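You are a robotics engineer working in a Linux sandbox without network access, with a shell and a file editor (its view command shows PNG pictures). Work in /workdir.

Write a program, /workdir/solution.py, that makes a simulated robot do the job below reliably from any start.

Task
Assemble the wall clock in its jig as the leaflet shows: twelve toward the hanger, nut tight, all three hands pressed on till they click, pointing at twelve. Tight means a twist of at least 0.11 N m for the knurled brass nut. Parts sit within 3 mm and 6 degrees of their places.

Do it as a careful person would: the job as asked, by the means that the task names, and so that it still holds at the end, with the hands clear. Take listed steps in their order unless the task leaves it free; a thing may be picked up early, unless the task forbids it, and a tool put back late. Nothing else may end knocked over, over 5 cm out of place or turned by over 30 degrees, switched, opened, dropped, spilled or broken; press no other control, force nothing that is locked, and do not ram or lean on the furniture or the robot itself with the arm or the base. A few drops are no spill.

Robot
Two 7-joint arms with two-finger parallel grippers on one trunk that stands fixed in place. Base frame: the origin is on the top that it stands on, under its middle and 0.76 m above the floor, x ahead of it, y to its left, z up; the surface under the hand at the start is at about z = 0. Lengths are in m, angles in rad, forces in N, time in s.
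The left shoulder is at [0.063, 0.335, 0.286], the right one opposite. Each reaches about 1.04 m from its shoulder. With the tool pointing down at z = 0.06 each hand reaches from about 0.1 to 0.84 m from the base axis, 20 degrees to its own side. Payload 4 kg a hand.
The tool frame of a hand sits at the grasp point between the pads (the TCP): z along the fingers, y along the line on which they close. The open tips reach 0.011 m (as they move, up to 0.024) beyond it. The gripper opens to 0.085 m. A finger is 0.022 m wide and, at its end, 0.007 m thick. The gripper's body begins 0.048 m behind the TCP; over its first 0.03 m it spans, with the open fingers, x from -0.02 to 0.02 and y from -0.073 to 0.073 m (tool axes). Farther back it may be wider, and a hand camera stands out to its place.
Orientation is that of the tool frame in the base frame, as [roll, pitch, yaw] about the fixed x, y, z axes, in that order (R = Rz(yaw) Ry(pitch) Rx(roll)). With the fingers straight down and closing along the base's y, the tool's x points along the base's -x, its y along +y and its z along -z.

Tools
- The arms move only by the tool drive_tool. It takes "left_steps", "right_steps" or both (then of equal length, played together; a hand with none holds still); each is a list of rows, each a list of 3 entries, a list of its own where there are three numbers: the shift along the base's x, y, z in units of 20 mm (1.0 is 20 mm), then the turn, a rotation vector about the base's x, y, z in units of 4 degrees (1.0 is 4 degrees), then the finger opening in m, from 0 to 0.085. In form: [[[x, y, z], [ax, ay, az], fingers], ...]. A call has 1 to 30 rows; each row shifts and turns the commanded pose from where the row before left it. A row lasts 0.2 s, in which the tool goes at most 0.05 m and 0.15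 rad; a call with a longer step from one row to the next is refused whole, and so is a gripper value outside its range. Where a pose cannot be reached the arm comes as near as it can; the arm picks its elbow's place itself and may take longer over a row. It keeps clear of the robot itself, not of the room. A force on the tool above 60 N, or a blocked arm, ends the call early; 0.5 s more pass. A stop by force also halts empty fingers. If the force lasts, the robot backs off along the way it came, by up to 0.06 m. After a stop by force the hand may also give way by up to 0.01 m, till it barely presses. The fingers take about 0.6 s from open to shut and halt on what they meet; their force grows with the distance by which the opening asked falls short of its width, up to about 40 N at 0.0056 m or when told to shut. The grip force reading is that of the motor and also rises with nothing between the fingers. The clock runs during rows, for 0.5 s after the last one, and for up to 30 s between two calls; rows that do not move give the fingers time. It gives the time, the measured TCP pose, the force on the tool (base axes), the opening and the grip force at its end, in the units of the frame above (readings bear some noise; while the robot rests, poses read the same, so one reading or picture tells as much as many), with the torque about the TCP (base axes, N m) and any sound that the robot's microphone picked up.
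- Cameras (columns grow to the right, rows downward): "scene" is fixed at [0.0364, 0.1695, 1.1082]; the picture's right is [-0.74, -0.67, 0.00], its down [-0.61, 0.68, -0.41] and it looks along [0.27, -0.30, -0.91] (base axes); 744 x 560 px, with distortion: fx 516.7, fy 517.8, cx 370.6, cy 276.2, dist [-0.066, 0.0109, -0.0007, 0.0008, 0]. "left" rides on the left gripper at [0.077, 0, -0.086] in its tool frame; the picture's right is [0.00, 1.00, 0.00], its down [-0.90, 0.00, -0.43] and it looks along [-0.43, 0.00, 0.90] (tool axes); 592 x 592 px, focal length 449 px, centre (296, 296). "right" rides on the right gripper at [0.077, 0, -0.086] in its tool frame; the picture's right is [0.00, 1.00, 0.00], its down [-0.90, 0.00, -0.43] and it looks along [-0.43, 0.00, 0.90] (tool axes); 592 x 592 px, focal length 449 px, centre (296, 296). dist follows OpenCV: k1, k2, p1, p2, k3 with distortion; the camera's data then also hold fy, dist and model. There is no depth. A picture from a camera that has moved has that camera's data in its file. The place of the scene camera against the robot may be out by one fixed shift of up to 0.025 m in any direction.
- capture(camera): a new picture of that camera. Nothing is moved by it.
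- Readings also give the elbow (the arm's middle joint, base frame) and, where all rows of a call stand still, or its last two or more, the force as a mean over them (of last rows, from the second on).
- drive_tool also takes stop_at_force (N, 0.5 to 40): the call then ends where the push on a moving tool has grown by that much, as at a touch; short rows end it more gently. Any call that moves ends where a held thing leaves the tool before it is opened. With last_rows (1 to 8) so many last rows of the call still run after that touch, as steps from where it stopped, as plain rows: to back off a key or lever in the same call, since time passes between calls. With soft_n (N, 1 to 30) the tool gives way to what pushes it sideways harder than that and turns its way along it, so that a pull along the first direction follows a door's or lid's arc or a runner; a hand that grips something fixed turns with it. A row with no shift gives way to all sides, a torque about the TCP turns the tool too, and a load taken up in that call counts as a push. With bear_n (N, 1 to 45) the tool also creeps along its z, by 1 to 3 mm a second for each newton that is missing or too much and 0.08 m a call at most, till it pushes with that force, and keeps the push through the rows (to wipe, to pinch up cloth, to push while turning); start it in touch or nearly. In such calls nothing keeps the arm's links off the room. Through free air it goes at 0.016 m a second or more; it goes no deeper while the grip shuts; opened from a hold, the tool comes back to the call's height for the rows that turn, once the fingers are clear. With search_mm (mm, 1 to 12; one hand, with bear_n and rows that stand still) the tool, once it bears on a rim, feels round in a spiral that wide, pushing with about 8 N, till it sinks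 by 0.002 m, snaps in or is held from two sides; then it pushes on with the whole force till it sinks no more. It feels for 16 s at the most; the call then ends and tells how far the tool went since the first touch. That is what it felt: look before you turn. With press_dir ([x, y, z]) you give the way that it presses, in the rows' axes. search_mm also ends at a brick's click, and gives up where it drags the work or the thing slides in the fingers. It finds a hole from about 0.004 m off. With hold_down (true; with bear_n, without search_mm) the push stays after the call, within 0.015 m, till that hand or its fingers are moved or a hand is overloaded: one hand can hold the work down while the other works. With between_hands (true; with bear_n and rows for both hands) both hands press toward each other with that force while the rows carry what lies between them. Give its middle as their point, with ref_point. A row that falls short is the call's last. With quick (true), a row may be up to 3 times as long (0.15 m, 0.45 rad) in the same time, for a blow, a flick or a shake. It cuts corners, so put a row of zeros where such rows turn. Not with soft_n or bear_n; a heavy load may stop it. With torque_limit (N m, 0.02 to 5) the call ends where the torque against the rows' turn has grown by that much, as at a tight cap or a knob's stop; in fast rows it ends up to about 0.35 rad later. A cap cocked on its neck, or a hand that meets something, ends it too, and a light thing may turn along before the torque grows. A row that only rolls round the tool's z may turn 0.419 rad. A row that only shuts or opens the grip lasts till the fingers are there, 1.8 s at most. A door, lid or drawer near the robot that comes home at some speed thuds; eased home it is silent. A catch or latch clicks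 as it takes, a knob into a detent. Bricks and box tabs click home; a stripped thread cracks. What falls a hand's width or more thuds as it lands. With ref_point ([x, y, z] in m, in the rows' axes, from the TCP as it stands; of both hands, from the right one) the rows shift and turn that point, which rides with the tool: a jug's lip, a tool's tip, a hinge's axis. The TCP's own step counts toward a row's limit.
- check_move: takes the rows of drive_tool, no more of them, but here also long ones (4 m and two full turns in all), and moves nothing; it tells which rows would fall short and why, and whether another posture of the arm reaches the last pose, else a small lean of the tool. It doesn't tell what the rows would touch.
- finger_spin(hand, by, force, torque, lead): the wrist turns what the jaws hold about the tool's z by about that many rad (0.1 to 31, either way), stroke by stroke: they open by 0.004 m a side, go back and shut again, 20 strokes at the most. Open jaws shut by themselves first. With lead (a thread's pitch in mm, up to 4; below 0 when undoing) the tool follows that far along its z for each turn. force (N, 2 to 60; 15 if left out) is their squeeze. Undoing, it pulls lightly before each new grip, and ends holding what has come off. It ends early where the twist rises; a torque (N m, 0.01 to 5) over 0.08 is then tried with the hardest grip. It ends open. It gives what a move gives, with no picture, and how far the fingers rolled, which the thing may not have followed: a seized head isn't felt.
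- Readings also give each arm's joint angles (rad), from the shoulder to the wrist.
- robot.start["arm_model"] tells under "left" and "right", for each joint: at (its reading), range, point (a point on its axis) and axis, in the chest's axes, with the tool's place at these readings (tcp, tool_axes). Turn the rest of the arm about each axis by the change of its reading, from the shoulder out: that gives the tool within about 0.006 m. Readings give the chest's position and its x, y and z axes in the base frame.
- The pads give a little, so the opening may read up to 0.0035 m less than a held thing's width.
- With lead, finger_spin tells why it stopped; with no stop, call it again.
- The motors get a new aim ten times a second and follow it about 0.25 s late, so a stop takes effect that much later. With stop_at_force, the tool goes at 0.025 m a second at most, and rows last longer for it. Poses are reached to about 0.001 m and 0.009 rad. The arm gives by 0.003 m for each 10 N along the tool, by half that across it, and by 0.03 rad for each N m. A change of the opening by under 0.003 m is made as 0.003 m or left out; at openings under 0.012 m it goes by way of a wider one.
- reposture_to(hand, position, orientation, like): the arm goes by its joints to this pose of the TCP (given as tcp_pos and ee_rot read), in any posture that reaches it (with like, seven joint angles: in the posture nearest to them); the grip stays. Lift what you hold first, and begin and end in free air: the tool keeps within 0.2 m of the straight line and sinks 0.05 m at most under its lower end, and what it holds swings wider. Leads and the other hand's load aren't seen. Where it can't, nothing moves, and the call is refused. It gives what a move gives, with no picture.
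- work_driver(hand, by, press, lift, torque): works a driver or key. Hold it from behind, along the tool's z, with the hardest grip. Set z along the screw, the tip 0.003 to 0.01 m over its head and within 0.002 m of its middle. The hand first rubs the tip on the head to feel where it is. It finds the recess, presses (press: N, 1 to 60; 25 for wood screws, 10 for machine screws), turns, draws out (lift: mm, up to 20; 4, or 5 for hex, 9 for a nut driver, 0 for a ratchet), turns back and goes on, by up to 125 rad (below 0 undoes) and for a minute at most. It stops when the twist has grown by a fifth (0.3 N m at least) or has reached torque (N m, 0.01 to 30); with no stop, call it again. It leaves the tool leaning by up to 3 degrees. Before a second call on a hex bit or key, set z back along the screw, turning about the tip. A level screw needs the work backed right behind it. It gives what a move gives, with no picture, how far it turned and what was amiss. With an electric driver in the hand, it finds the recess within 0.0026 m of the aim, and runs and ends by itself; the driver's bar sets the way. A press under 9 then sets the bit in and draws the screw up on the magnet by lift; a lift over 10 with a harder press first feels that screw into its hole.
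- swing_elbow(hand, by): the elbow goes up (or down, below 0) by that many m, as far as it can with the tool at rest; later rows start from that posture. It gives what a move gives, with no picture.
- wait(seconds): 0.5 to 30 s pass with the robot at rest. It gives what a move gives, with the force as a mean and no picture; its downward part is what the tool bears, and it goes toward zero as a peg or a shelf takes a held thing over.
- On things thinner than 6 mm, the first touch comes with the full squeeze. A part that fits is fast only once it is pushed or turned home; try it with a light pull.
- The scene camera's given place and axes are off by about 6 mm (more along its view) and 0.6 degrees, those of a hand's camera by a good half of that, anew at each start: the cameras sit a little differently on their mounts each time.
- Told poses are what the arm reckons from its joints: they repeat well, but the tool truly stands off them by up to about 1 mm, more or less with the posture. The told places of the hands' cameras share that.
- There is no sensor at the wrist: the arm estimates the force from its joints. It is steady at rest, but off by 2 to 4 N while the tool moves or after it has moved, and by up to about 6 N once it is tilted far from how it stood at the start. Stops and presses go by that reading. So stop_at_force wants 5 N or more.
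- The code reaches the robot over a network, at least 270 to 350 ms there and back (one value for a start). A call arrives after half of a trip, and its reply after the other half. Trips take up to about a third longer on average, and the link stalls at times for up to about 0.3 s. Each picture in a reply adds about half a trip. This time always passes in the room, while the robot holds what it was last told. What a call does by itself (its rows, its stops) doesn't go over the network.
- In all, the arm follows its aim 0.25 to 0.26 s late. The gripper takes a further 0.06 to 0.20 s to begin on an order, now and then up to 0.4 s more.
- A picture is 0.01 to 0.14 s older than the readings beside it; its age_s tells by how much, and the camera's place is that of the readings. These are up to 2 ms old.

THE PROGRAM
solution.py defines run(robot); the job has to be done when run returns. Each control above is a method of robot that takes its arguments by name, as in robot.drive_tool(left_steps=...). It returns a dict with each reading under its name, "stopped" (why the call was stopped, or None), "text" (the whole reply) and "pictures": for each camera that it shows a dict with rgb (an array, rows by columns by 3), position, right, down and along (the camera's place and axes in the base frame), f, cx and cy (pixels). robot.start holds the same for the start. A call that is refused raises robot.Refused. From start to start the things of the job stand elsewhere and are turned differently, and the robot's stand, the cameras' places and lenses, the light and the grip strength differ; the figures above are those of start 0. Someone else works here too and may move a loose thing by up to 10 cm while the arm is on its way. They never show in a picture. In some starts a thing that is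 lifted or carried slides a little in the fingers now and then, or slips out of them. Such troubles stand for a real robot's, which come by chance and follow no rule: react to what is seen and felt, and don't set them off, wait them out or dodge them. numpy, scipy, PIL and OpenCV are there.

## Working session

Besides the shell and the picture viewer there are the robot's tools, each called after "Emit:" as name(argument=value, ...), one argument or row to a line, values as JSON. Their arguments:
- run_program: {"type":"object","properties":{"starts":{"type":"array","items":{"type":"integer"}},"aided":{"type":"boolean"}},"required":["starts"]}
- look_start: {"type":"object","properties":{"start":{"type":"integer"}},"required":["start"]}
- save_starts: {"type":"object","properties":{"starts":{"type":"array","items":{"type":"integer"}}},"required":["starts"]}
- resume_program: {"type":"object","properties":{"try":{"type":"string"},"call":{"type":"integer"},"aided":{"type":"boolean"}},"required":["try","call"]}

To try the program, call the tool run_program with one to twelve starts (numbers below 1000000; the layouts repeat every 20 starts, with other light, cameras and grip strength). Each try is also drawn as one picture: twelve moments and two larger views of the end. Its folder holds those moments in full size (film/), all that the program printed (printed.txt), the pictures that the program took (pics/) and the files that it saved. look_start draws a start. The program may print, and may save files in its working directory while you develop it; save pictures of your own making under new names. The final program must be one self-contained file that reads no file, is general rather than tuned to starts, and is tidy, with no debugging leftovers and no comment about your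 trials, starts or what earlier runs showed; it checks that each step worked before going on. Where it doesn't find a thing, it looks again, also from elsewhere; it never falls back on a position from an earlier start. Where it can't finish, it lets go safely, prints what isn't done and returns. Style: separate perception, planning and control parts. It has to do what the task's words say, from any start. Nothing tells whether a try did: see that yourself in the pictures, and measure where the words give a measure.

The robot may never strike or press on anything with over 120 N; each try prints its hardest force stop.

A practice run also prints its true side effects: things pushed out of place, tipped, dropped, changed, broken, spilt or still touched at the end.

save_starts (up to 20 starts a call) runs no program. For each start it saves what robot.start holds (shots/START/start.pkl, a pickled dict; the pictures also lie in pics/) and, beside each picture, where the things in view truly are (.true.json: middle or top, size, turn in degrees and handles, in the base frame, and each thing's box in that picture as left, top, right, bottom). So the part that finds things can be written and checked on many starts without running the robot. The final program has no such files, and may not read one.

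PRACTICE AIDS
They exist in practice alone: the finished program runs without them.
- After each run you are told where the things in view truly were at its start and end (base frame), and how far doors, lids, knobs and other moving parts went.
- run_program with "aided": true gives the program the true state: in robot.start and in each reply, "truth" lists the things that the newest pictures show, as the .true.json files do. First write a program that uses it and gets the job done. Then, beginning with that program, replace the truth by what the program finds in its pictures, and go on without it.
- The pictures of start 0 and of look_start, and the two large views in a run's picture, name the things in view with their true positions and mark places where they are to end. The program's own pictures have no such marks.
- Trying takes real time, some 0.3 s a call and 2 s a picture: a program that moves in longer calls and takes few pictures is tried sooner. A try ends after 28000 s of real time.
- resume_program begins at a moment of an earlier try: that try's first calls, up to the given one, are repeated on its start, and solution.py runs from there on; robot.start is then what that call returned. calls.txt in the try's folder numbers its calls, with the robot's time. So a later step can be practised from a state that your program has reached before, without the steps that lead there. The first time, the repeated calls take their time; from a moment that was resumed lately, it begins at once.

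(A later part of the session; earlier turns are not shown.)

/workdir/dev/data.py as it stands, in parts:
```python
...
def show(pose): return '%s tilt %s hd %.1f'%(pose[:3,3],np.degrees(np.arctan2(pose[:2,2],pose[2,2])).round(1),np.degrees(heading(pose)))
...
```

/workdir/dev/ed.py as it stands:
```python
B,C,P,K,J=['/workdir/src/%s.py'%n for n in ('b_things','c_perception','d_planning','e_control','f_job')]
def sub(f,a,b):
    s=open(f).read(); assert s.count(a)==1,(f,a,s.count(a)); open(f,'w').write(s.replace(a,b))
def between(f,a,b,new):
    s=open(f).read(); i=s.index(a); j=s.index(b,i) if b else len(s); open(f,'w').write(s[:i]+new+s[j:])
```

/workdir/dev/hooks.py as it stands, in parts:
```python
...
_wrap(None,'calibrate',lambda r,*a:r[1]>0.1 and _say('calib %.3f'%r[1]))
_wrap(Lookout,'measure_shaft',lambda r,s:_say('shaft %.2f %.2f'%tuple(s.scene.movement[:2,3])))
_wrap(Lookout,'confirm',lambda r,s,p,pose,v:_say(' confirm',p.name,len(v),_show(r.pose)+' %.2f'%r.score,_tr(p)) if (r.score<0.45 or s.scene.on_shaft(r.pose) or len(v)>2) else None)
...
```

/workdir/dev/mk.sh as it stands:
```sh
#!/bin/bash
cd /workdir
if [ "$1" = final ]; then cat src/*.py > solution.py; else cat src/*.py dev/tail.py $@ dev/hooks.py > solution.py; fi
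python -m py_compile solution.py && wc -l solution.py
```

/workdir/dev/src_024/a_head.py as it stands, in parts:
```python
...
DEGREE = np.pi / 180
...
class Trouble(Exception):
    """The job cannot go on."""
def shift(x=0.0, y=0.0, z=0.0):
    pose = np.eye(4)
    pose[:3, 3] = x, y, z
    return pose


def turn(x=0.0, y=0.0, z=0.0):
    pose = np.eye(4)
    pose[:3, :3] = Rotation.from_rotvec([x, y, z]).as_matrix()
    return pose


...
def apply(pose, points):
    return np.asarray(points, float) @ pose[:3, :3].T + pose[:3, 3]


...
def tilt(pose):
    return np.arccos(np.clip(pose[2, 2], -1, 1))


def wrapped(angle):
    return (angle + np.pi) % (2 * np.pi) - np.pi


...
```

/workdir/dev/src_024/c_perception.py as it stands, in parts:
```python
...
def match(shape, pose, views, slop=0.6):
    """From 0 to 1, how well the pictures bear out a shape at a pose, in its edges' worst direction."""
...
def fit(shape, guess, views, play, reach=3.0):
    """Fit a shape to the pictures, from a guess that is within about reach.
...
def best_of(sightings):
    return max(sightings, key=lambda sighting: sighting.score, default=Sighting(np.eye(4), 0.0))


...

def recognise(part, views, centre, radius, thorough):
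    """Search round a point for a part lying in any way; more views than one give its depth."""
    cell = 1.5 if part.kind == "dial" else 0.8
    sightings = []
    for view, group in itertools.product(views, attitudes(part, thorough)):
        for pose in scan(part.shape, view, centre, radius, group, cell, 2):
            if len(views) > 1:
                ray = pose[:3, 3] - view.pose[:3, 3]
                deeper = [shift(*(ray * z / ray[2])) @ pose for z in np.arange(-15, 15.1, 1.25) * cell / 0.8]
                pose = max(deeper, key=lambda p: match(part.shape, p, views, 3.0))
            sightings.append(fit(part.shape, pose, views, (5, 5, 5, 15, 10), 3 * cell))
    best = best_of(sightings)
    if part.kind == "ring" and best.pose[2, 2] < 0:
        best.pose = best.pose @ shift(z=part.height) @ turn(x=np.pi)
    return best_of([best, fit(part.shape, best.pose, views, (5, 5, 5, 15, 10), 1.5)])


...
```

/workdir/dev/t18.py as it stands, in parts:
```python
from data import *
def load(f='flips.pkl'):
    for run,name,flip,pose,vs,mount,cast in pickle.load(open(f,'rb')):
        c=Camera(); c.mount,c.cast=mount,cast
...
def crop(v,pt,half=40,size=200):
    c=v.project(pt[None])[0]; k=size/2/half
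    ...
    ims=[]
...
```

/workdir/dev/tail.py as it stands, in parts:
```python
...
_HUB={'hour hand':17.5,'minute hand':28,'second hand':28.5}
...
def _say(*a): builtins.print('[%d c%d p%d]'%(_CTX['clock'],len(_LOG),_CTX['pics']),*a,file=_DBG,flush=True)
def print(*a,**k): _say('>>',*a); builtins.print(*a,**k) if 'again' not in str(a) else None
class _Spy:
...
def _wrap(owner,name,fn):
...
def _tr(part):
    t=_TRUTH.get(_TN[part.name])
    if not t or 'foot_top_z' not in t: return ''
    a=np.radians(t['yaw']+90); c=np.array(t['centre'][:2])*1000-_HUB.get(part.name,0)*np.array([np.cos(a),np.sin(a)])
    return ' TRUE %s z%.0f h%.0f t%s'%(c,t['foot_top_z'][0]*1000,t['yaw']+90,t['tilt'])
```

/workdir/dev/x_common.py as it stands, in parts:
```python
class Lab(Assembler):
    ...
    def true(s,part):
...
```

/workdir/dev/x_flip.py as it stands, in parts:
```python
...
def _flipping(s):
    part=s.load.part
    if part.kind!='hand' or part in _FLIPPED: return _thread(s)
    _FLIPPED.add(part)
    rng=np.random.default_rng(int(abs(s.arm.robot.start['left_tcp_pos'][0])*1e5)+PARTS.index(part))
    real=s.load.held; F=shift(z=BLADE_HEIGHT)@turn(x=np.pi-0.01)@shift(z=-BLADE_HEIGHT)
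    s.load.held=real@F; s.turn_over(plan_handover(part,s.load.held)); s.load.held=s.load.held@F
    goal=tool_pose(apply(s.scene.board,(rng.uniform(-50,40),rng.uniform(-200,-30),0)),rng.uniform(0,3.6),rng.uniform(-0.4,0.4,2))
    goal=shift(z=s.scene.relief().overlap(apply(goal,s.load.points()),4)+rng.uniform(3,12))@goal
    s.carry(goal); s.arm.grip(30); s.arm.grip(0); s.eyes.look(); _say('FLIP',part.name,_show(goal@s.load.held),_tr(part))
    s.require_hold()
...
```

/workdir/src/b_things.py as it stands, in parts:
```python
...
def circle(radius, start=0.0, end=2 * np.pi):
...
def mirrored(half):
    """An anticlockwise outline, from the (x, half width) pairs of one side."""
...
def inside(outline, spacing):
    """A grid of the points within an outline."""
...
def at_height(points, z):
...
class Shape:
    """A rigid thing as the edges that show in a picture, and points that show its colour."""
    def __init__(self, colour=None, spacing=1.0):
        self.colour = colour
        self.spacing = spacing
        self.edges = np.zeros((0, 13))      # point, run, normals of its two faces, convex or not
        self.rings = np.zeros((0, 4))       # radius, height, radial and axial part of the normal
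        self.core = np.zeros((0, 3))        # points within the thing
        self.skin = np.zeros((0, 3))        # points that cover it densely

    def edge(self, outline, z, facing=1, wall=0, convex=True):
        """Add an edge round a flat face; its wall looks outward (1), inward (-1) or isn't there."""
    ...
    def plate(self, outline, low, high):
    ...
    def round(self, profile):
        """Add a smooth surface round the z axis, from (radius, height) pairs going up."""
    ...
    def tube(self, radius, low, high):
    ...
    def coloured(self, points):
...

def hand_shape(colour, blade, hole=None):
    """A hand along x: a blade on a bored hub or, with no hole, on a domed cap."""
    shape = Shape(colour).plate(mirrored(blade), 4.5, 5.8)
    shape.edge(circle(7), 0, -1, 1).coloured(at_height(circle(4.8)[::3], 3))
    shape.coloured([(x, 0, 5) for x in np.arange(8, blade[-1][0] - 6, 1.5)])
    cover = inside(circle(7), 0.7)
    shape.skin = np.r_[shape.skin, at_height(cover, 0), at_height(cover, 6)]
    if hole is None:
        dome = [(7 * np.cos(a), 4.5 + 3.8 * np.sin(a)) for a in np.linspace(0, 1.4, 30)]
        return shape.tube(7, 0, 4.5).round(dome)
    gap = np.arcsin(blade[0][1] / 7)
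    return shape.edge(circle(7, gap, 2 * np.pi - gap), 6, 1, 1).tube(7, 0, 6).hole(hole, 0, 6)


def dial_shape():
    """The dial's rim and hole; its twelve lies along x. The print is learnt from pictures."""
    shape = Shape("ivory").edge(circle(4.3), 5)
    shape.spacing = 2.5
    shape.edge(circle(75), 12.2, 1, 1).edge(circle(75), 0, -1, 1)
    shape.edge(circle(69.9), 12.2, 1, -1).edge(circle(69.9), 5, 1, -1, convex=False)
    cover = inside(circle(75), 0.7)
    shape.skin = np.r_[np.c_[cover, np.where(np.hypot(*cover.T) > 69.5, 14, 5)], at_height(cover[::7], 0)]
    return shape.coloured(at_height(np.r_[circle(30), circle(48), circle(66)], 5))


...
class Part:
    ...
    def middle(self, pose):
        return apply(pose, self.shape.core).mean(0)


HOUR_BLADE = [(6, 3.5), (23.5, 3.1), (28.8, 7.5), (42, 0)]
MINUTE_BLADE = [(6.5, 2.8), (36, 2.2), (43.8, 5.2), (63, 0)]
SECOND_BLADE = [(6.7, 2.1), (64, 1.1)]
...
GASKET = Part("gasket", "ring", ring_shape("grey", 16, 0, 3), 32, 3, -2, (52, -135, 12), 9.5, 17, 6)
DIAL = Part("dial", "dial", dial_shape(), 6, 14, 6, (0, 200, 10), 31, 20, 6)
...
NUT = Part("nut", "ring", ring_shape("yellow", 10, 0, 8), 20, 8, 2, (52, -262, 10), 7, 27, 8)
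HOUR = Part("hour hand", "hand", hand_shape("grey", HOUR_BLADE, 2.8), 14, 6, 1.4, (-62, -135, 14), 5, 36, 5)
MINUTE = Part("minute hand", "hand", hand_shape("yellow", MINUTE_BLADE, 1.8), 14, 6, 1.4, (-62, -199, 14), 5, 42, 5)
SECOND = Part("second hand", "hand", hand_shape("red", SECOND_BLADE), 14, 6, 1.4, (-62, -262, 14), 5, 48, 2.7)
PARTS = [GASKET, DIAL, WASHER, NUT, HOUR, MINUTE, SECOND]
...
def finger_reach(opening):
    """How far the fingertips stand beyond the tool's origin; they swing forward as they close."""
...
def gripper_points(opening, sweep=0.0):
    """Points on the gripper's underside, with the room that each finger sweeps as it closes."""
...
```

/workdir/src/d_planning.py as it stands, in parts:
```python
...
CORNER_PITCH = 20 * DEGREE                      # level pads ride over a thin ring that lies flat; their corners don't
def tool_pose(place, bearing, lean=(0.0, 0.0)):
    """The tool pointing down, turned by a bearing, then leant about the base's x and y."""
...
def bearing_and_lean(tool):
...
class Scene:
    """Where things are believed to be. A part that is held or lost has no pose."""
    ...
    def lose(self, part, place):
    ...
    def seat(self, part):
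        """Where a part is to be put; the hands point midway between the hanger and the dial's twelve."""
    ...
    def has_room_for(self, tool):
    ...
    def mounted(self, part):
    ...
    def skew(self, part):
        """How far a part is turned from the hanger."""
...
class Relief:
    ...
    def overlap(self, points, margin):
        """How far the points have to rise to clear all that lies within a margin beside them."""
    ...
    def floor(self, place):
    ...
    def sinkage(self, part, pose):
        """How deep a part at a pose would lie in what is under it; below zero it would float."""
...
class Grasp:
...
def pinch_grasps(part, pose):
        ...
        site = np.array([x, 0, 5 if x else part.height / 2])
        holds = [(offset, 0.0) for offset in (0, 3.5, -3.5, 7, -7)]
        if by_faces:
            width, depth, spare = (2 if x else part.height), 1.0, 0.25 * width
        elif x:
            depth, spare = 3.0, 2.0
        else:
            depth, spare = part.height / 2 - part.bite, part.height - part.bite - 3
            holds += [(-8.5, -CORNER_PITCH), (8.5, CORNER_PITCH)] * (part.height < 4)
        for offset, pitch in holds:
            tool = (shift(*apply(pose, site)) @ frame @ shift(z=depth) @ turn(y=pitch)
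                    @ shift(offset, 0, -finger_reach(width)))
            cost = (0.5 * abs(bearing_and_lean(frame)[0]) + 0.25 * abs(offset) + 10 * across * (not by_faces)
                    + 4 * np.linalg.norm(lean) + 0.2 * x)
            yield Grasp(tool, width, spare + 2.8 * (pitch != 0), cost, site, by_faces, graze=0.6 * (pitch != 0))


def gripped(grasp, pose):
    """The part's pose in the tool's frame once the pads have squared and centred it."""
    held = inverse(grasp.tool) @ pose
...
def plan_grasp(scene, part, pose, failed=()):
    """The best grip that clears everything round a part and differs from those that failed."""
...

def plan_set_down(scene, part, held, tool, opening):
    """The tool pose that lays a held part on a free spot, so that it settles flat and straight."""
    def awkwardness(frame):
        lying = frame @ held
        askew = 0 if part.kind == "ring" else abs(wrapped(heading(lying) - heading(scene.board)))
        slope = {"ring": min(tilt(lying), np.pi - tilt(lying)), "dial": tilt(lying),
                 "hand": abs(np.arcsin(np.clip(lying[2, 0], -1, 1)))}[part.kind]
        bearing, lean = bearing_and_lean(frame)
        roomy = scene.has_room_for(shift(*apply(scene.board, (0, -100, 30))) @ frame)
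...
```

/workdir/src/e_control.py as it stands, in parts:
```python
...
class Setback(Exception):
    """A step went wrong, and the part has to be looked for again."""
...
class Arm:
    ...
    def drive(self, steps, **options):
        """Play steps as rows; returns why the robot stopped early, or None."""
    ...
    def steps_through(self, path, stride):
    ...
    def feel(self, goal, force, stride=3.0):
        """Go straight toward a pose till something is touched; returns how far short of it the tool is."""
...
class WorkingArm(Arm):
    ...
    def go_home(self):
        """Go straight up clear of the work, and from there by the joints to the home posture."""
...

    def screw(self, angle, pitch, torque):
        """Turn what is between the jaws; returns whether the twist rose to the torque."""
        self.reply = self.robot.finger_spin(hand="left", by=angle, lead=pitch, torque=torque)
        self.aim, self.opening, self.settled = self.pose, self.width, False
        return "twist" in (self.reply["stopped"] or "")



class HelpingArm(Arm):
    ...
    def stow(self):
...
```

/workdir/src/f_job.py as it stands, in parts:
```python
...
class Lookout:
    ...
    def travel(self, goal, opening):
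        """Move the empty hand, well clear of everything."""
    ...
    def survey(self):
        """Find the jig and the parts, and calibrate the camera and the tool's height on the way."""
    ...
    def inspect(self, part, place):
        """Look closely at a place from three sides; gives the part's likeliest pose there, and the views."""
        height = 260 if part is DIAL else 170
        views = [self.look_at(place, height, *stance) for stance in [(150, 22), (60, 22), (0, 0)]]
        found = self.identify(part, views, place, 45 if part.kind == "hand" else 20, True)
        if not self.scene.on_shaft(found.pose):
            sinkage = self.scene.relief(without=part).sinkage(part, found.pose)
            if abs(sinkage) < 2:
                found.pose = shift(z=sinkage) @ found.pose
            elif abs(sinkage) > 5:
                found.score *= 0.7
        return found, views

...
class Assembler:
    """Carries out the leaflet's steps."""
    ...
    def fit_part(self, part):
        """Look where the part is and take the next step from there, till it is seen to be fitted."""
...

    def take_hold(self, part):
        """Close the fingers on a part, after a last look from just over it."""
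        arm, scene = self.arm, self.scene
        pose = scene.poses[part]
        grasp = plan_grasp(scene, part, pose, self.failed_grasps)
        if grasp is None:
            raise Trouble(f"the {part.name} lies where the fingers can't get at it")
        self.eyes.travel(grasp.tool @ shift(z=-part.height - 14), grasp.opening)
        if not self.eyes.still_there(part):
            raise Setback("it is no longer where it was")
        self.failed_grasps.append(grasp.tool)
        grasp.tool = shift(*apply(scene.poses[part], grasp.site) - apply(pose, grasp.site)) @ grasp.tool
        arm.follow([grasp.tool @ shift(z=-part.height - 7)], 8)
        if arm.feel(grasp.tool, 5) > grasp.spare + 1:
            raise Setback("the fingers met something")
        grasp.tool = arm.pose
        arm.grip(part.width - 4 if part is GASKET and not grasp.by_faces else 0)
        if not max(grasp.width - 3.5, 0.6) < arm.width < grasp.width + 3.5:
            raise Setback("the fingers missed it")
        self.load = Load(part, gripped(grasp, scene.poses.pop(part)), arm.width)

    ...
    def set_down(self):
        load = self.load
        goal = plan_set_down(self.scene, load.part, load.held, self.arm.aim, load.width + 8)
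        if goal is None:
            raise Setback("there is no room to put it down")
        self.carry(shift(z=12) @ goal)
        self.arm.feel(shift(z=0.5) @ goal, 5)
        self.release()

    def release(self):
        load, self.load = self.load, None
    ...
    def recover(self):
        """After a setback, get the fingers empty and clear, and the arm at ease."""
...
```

View /workdir/view/a.png

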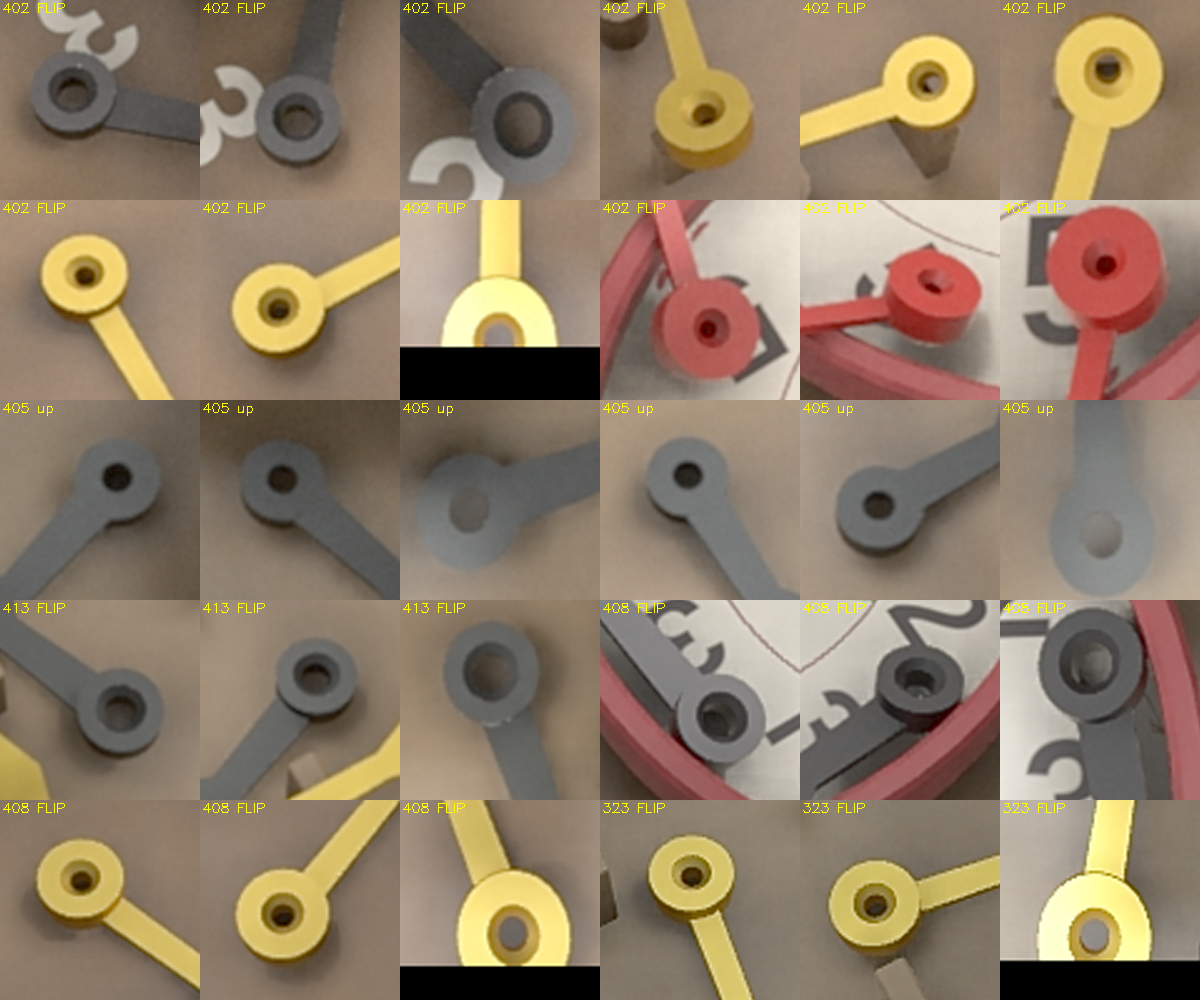

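```bash
cd /workdir/dev; python - <<'E'
from ed import *
between(B,'def hand_shape(','def dial_shape','''def hand_shape(colour, blade, bore, domed=False):
    """A hand along x: a blade on a hub whose bore is countersunk below, and open or domed over above."""
    shape = Shape(colour).plate(mirrored(blade), 4.5, 5.8)
    shape.edge(circle(7), 0, -1, 1).edge(circle(bore + 1.3), 0, -1).edge(circle(bore), 1.3, -1)
    shape.coloured(at_height(circle(4.8)[::3], 3)).coloured([(x, 0, 5) for x in np.arange(8, blade[-1][0] - 6, 1.5)])
    cover = inside(circle(7), 0.7)
    shape.skin = np.r_[shape.skin, at_height(cover, 0), at_height(cover, 6)]
    if domed:
        dome = [(7 * np.cos(a), 4.5 + 3.8 * np.sin(a)) for a in np.linspace(0, 1.4, 30)]
        return shape.tube(7, 0, 4.5).round(dome)
    gap = np.arcsin(blade[0][1] / 7)
    return shape.edge(circle(7, gap, 2 * np.pi - gap), 6, 1, 1).tube(7, 0, 6).edge(circle(bore), 6)


''')
sub(B,'hand_shape("red", SECOND_BLADE)','hand_shape("red", SECOND_BLADE, 1.1, True)')
E
cat > t19.py <<'E'
from t18 import *
for run,part,flip,pose,V in load():
    res=[]
    other=pose@shift(z=6)@turn(x=np.pi)
    for g in (pose,other):
        f=best_of([fit(part.shape,g@turn(y=a*DEGREE),V,(3,3,3,8,5),2) for a in (-6,0,6)])
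        up=f.pose[2,2]>0; bore={HOUR:2.8,MINUTE:1.8,SECOND:1.1}[part]
        sink=Shape(part.shape.colour,0.5).edge(circle(bore+1.3),6 if up else 0,1 if up else -1)
        res.append('%s %.2f sink %.2f z%.1f t%.0f'%('up  ' if up else 'flip',f.score,match(sink,f.pose,V),f.pose[2,3],np.degrees(min(tilt(f.pose),np.pi-tilt(f.pose)))))
    print(run[-3:],part.name[:4],'FLIP' if flip else 'up  ',sorted(res))
E
python t19.py
```

```text
402 hour FLIP ['flip 0.43 sink 0.65 z44.1 t3', 'up   0.34 sink 0.56 z37.1 t5']
402 minu FLIP ['flip 0.47 sink 0.44 z63.6 t17', 'up   0.43 sink 0.23 z55.8 t20']
402 minu FLIP ['flip 0.58 sink 0.66 z45.3 t3', 'up   0.37 sink 0.41 z36.9 t4']
402 seco FLIP ['flip 0.41 sink 0.35 z72.5 t21', 'up   0.25 sink 0.22 z69.4 t19']
405 hour up   ['flip 0.38 sink 0.01 z46.6 t0', 'up   0.44 sink 0.01 z40.2 t8']
405 hour up   ['flip 0.42 sink 0.00 z46.9 t3', 'up   0.58 sink 0.00 z40.4 t6']
413 hour FLIP ['flip 0.47 sink 0.70 z45.4 t2', 'up   0.42 sink 0.59 z38.8 t6']
408 hour FLIP ['flip 0.43 sink 0.65 z72.3 t17', 'up   0.32 sink 0.54 z66.2 t12']
408 minu FLIP ['flip 0.59 sink 0.62 z46.2 t2', 'up   0.56 sink 0.65 z39.4 t4']
323 minu FLIP ['flip 0.62 sink 0.69 z46.6 t1', 'up   0.55 sink 0.69 z39.9 t4']
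```

```bash
cd /workdir/dev; python - <<'E'
from ed import *
# things
sub(B,'''        self.skin = np.zeros((0, 3))        # points that cover it densely
''','''        self.skin = np.zeros((0, 3))        # points that cover it densely
        self.underside = None               # a mark that shows only when it lies upside down
''')
sub(B,'''    shape.edge(circle(7), 0, -1, 1).edge(circle(bore + 1.3), 0, -1).edge(circle(bore), 1.3, -1)
''','''    shape.edge(circle(7), 0, -1, 1).edge(circle(bore + 1.3), 0, -1).edge(circle(bore), 1.3, -1)
    shape.underside = Shape(colour, 0.5).edge(circle(bore + 1.3), 0, -1)
''')
# perception
sub(C,'''        best.pose = best.pose @ shift(z=part.height) @ turn(x=np.pi)
    return best_of([best, fit(part.shape, best.pose, views, (5, 5, 5, 15, 10), 1.5)])
''','''        best.pose = part.turned_over(best.pose)
    if part.kind == "hand" and thorough and abs(best.pose[2, 2]) > 0.6:
        best = right_way_up(part, best.pose, views)
    return best_of([best, fit(part.shape, best.pose, views, (5, 5, 5, 15, 10), 1.5)])
''')
sub(C,'''def recognise(''','''def right_way_up(part, pose, views):
    """Fit a hand both ways up, as its outline is much the same; the countersink tells which is true."""
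    fits = [best_of([fit(part.shape, guess @ turn(y=pitch * DEGREE), views, (3, 3, 3, 8, 5), 2) for pitch in (-6, 0, 6)])
            for guess in (pose, part.turned_over(pose))]
    overturned, upright = sorted(fits, key=lambda sighting: sighting.pose[2, 2])
    return overturned if match(part.shape.underside, overturned.pose, views) > 0.18 else upright


def recognise(''')
sub(B,'''        return apply(pose, self.shape.core).mean(0)
''','''        return apply(pose, self.shape.core).mean(0)

    def turned_over(self, pose):
        return pose @ shift(z=self.height) @ turn(x=np.pi)
''')
sub(J,'[(150, 22), (60, 22), (0, 0)]','[(150, 24), (60, 24), (0, 9)]')
# planning
sub(P,'''            holds += [(-8.5, -CORNER_PITCH), (8.5, CORNER_PITCH)] * (part.height < 4)
''','''            holds += [(-8.5, -CORNER_PITCH), (8.5, CORNER_PITCH)]
''')
sub(P,'''                    + 4 * np.linalg.norm(lean) + 0.2 * x)
            yield Grasp(tool, width, spare + 2.8 * (pitch != 0), cost, site, by_faces, graze=0.6 * (pitch != 0))
''','''                    + 4 * np.linalg.norm(lean) + 0.2 * x)
            if pitch and part.height < 4:
                yield Grasp(tool, width, spare + 2.8, cost, site, graze=0.6)
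            else:
                yield Grasp(tool, width, spare, cost + 10 * abs(pitch), site, by_faces)
''')
sub(P,'''def plan_set_down(''','''def drag_ways(relief, part, pose):
    """The shifts that slide a part over what it lies on, those that leave most room round it first."""
    body, ways = apply(pose, part.shape.skin[::3]), []
    hub = apply(pose, (0, 0, part.height / 2))
    for direction in at_height(circle(1)[:-1:3], 0):
        allowed = max(relief.overlap(body, 0), 0)
        for length in range(3, 52, 3):
            climb, end = relief.overlap(body + length * direction, 0), hub + length * direction
            if climb > allowed + 1 or relief.floor(end) < min(relief.floor(hub), hub[2]) - 25:
                break
            allowed = min(allowed, max(climb, 0))
            if length % 12 == 0 and climb <= 1:
                low = np.array([(*end[:2], relief.floor(end) + 2)])
                room = sum(relief.overlap(low, margin) < 0 for margin in range(8, 33, 4))
                ways.append((0.03 * length - room, length * direction))
    return [way for _, way in sorted(ways, key=lambda entry: entry[0])]


def plan_drag(scene, part, pose):
    """Where the shut fingers are to press on a part, and the shift that drags it into the open; or None."""
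    relief, whole = scene.relief(without=part), scene.relief()
    fingers, presses = gripper_points(0), []
    sites = apply(pose, part.shape.core[::max(1, len(part.shape.core) // 12)])
    for site, bearing, offset in itertools.product(sites, np.arange(0, 180, 30) * DEGREE, (0, -8, 8)):
        tool = tool_pose(site, bearing) @ shift(offset, 0, -finger_reach(0))
        tool = shift(z=whole.overlap(apply(tool, fingers), 0)) @ tool
        clearance = -relief.overlap(apply(tool, fingers), 2)
        if clearance > 0.9 and scene.has_room_for(tool):
            presses.append((0.05 * np.linalg.norm((tool - pose)[:2, 3]) - min(clearance, 4), tool))
    presses.sort(key=lambda entry: entry[0])
    for way in drag_ways(relief, part, pose):
        for _, tool in presses:
            if all(relief.overlap(apply(tool, fingers) + share * way, 2) < -0.5 for share in np.linspace(0.1, 1, 10)):
                return tool, way
    return None


def plan_set_down(''')
# control
sub(K,'''    def screw(self''','''    def wipe(self, way, force):
        """Go along a surface, pressing on it."""
        self.drive(self.steps_through([shift(*way) @ self.aim], 3), bear_n=force)
        self.aim, self.settled = self.pose, False

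    def screw(self''')
# job
sub(J,'''    def take_hold(self, part):
        """Close the fingers on a part, after a last look from just over it."""
        arm, scene = self.arm, self.scene
        pose = scene.poses[part]
        grasp = plan_grasp(scene, part, pose, self.failed_grasps)
        if grasp is None:
            raise Trouble(f"the {part.name} lies where the fingers can't get at it")
''','''    def drag_clear(self, part, tool, way):
        """Press on a part with the shut fingers and slide it along."""
        arm, scene = self.arm, self.scene
        self.eyes.travel(shift(z=20) @ tool, 0)
        arm.feel(shift(z=-4) @ tool, 5)
        scene.lose(part, part.middle(scene.poses[part]) + way)
        arm.wipe(way, 8)
        arm.go_home()
        self.failed_grasps.clear()

    def take_hold(self, part):
        """Close the fingers on a part, after a last look from just over it."""
        arm, scene = self.arm, self.scene
        pose = scene.poses[part]
        grasp = plan_grasp(scene, part, pose, self.failed_grasps)
        if (grasp is None or len(self.failed_grasps) > 1) and part is not DIAL and not scene.mounted(part):
            drag = plan_drag(scene, part, pose)
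            if drag:
                self.drag_clear(part, *drag)
                raise Setback("it had to be drawn into the open")
        if grasp is None:
            scene.lose(part, part.middle(pose))
            raise Setback("it lies where the fingers can't get at it")
''')
sub(J,'''        self.arm.feel(shift(z=0.5) @ goal, 5)
        self.release()
''','''        self.arm.feel(shift(z=0.5) @ goal, 5)
        self.release()
        self.scene.lose(load.part, load.part.middle(self.scene.poses[load.part]))
''')
sub('/workdir/dev/tail.py',"_wrap(Lookout,'measure_shaft',lambda r,s:_say('shaft %.2f %.2f'%tuple(s.scene.movement[:2,3])))","_wrap(Lookout,'measure_shaft',lambda r,s:(_say('shaft %.2f %.2f'%tuple(s.scene.movement[:2,3])),s.scene.mounted(DIAL) and abs(s.scene.skew(DIAL)-_CTX.get('skew',9))>0.015 and (_CTX.update(skew=s.scene.skew(DIAL)),_say(' dial skew %.1f'%np.degrees(_CTX['skew']),_tr(DIAL)))))\n_wrap(None,'plan_drag',lambda r,*a:_say(' drag',r and (r[0][:3,3],round(np.degrees(bearing_and_lean(r[0])[0])),r[1])))") if 0 else None
E
grep -n "measure_shaft" tail.py hooks.py; cat > t20.py <<'E'
from t18 import *
import time
Bs={'402':(255,130),'405':(305,130),'413':(305,30),'408':(255,130),'323':(255,80)}
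for run,part,flip,pose,V in load():
    f=right_way_up(part,pose,V); sc=Scene(shift(*Bs[run[-3:]],40)); i=PARTS.index(part)
    sc.poses={DIAL:sc.movement@shift(z=20)}; sc.poses.update({p:sc.seat(p) if k<i else sc.board@shift(*p.peg) for k,p in enumerate(PARTS)})
    s=sc.relief(without=part).sinkage(part,f.pose); p=shift(z=s*(abs(s)<2))@f.pose; sc.poses[part]=p
    t=time.time(); g=plan_grasp(sc,part,p); t1=time.time(); d=plan_drag(sc,part,p); t2=time.time()
    print(run[-3:],part.name[:4],flip,show(p),'sink %.1f'%s,'grasp',g and ('%.1f'%g.cost,g.site[0],np.degrees(np.hstack(bearing_and_lean(g.tool)))),'drag',d and (d[0][:3,3],d[1]),'%.1f %.1f s'%(t1-t,t2-t1))
E
python t20.py
```

```text
hooks.py:3:_wrap(Lookout,'measure_shaft',lambda r,s:_say('shaft %.2f %.2f'%tuple(s.scene.movement[:2,3])))
402 hour 1 [267.4  27.4  44.1] tilt [-179.7  177.4] hd 46.3 sink 2.2 grasp ('6.2', np.float64(0.0), array([56.3,  0. , -0. ])) drag None 0.3 0.5 s
402 minu 1 [220.8  -7.3  63.6] tilt [162.7 178.5] hd 162.8 sink 4.9 grasp ('8.7', np.float64(0.0), array([-7.2,  0. , -0. ])) drag (array([219. ,  -9.6,  89.3]), array([-18.4,  44.3,   0. ])) 0.2 0.9 s
402 minu 1 [237.9 -42.1  46.4] tilt [-179.6  177.3] hd -1.4 sink 1.1 grasp ('4.5', np.float64(0.0), array([-1.4,  0. , -0. ])) drag (array([238. , -45.2,  70.4]), array([12.,  0.,  0.])) 0.3 1.1 s
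402 seco 1 [209.6  93.3  72.5] tilt [-158.7 -177.9] hd 167.9 sink 2.2 grasp ('15.4', np.int64(27), array([177.9,   0. ,  -0. ])) drag (array([209.3,  97.9,  98.4]), array([ 9.2, 22.2,  0. ])) 0.5 1.1 s
405 hour 0 [262.8  44.   40.9] tilt [ 4.1 -6.6] hd -72.2 sink 0.7 grasp ('3.1', np.float64(0.0), array([97.8,  0. , -0. ])) drag (array([261.2,  41. ,  71.4]), array([-24.,   0.,   0.])) 0.3 0.9 s
405 hour 0 [252.4 249.9  40.7] tilt [5.7 1.1] hd 1.9 sink 0.3 grasp ('5.7', np.float64(0.0), array([11.9, -4.1, 19.6])) drag (array([284.3, 244. ,  68.1]), array([12.,  0.,  0.])) 0.2 1.0 s
413 hour 1 [ 281.9 -146.6   46.2] tilt [-178.   179.2] hd -158.7 sink 0.8 grasp None drag (array([ 282.3, -143. ,   70.1]), array([17., 17.,  0.])) 0.4 0.8 s
408 hour 1 [274.5  72.1  72.8] tilt [-166.1 -169.7] hd -167.7 sink 0.5 grasp ('15.3', np.int64(27), array([22.3,  0. , -0. ])) drag (array([268.2,  75.5,  98.3]), array([ 0., 24.,  0.])) 0.5 0.9 s
408 minu 1 [269.9  -2.9  46.2] tilt [179.6 178.1] hd 22.7 sink -0.0 grasp ('4.4', np.float64(0.0), array([12.7,  0. , -0. ])) drag (array([267.5,  -4.9,  70.1]), array([-4.6, 11.1,  0. ])) 0.2 1.0 s
323 minu 1 [223.7 -97.6  46.1] tilt [179.4 179.3] hd -10.0 sink -0.5 grasp ('12.5', np.int64(17), array([ 0.,  0., -0.])) drag (array([222.9, -94.3,  69.9]), array([22.2,  9.2,  0. ])) 0.2 1.1 s
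```

```bash
cd /workdir/dev; python - <<'E'
from ed import *
sub(P,'''    hub = apply(pose, (0, 0, part.height / 2))
''','''    body[:, 2] += np.clip(relief.overlap(body, 0), 0, 3)
    hub = apply(pose, (0, 0, part.height / 2))
''')
sub(J,'if abs(sinkage) < 2:','if abs(sinkage) < 3:')
sub('/workdir/dev/hooks.py',"_wrap(Lookout,'measure_shaft',lambda r,s:_say('shaft %.2f %.2f'%tuple(s.scene.movement[:2,3])))","_wrap(Lookout,'measure_shaft',lambda r,s:(_say('shaft %.2f %.2f'%tuple(s.scene.movement[:2,3])),s.scene.mounted(DIAL) and abs(s.scene.skew(DIAL)-_CTX.get('skew',9))>0.015 and (_CTX.update(skew=s.scene.skew(DIAL)),_say(' dial skew %.1f'%np.degrees(_CTX['skew']),_tr(DIAL)))))\n_wrap(None,'plan_drag',lambda r,*a:_say(' drag',r and (r[0][:3,3],round(np.degrees(bearing_and_lean(r[0])[0])),r[1])))")
sub('/workdir/dev/tail.py',"c=np.array(t['centre'][:2])*1000-_HUB.get(part.name,0)*","a+=np.pi*(t['tilt']>90); c=np.array(t['centre'][:2])*1000-_HUB.get(part.name,0)*")
sub('/workdir/dev/tail.py',"t['yaw']+90,t['tilt'])","np.degrees(wrapped(a)),t['tilt'])")
E
sed -i '/^DIAL_LEAD/,$d' x_flip.py; sed -i "s/if part.kind!='hand' or part in _FLIPPED:/if part.name not in _FLIP or part in _FLIPPED:/" x_flip.py
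cat > x_mix.py <<'E'

_FLIP=set(); _assemble=Assembler.assemble
def _mixed(s):
    rng=np.random.default_rng(int(abs(s.arm.robot.start['left_tcp_pos'][0])*1e5+abs(s.arm.robot.start['pictures']['left']['rgb'][:9,:9].sum()))+_SEED0)
    global _SEED; _SEED=int(rng.integers(1e6))
    _SHARE.update({p.name:0 for p in PARTS})
    if rng.random()<_RINGS:
        _SHARE.update(gasket=1,dial=0.5,washer=1,nut=1); todo=PARTS[:4]
        s.tighten_nut=lambda nut:(s.fastened.add(nut),setattr(NUT,'seat',33))
    else:
        todo=[GASKET,DIAL,HOUR,MINUTE,SECOND]
        for p in PARTS[4:]:
            if rng.random()<0.3: _FLIP.add(p.name)
            else: _SHARE[p.name]=1
    s.helper.stow(); s.arm.go_home(); s.eyes.survey()
    for part in todo:
        try: s.fit_part(part); print('OK',part.name)
        except Trouble as t: print('FAILED',part.name,t); s.recover()
    s.done=PARTS
Assembler.assemble=_mixed
_LIMIT=[1300,900]; _RINGS=0.5; _SEED0=0
E
sed -i "s/builtins.print(\*a,\*\*k) if 'again' not in str(a) else None/builtins.print(*a,**k) if 'again' not in str(a) and 'OK' not in str(a) else None/" tail.py
cd ..; dev/mk.sh dev/x_drop.py dev/x_flip.py dev/x_mix.py
```

```text
1928 solution.py
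```

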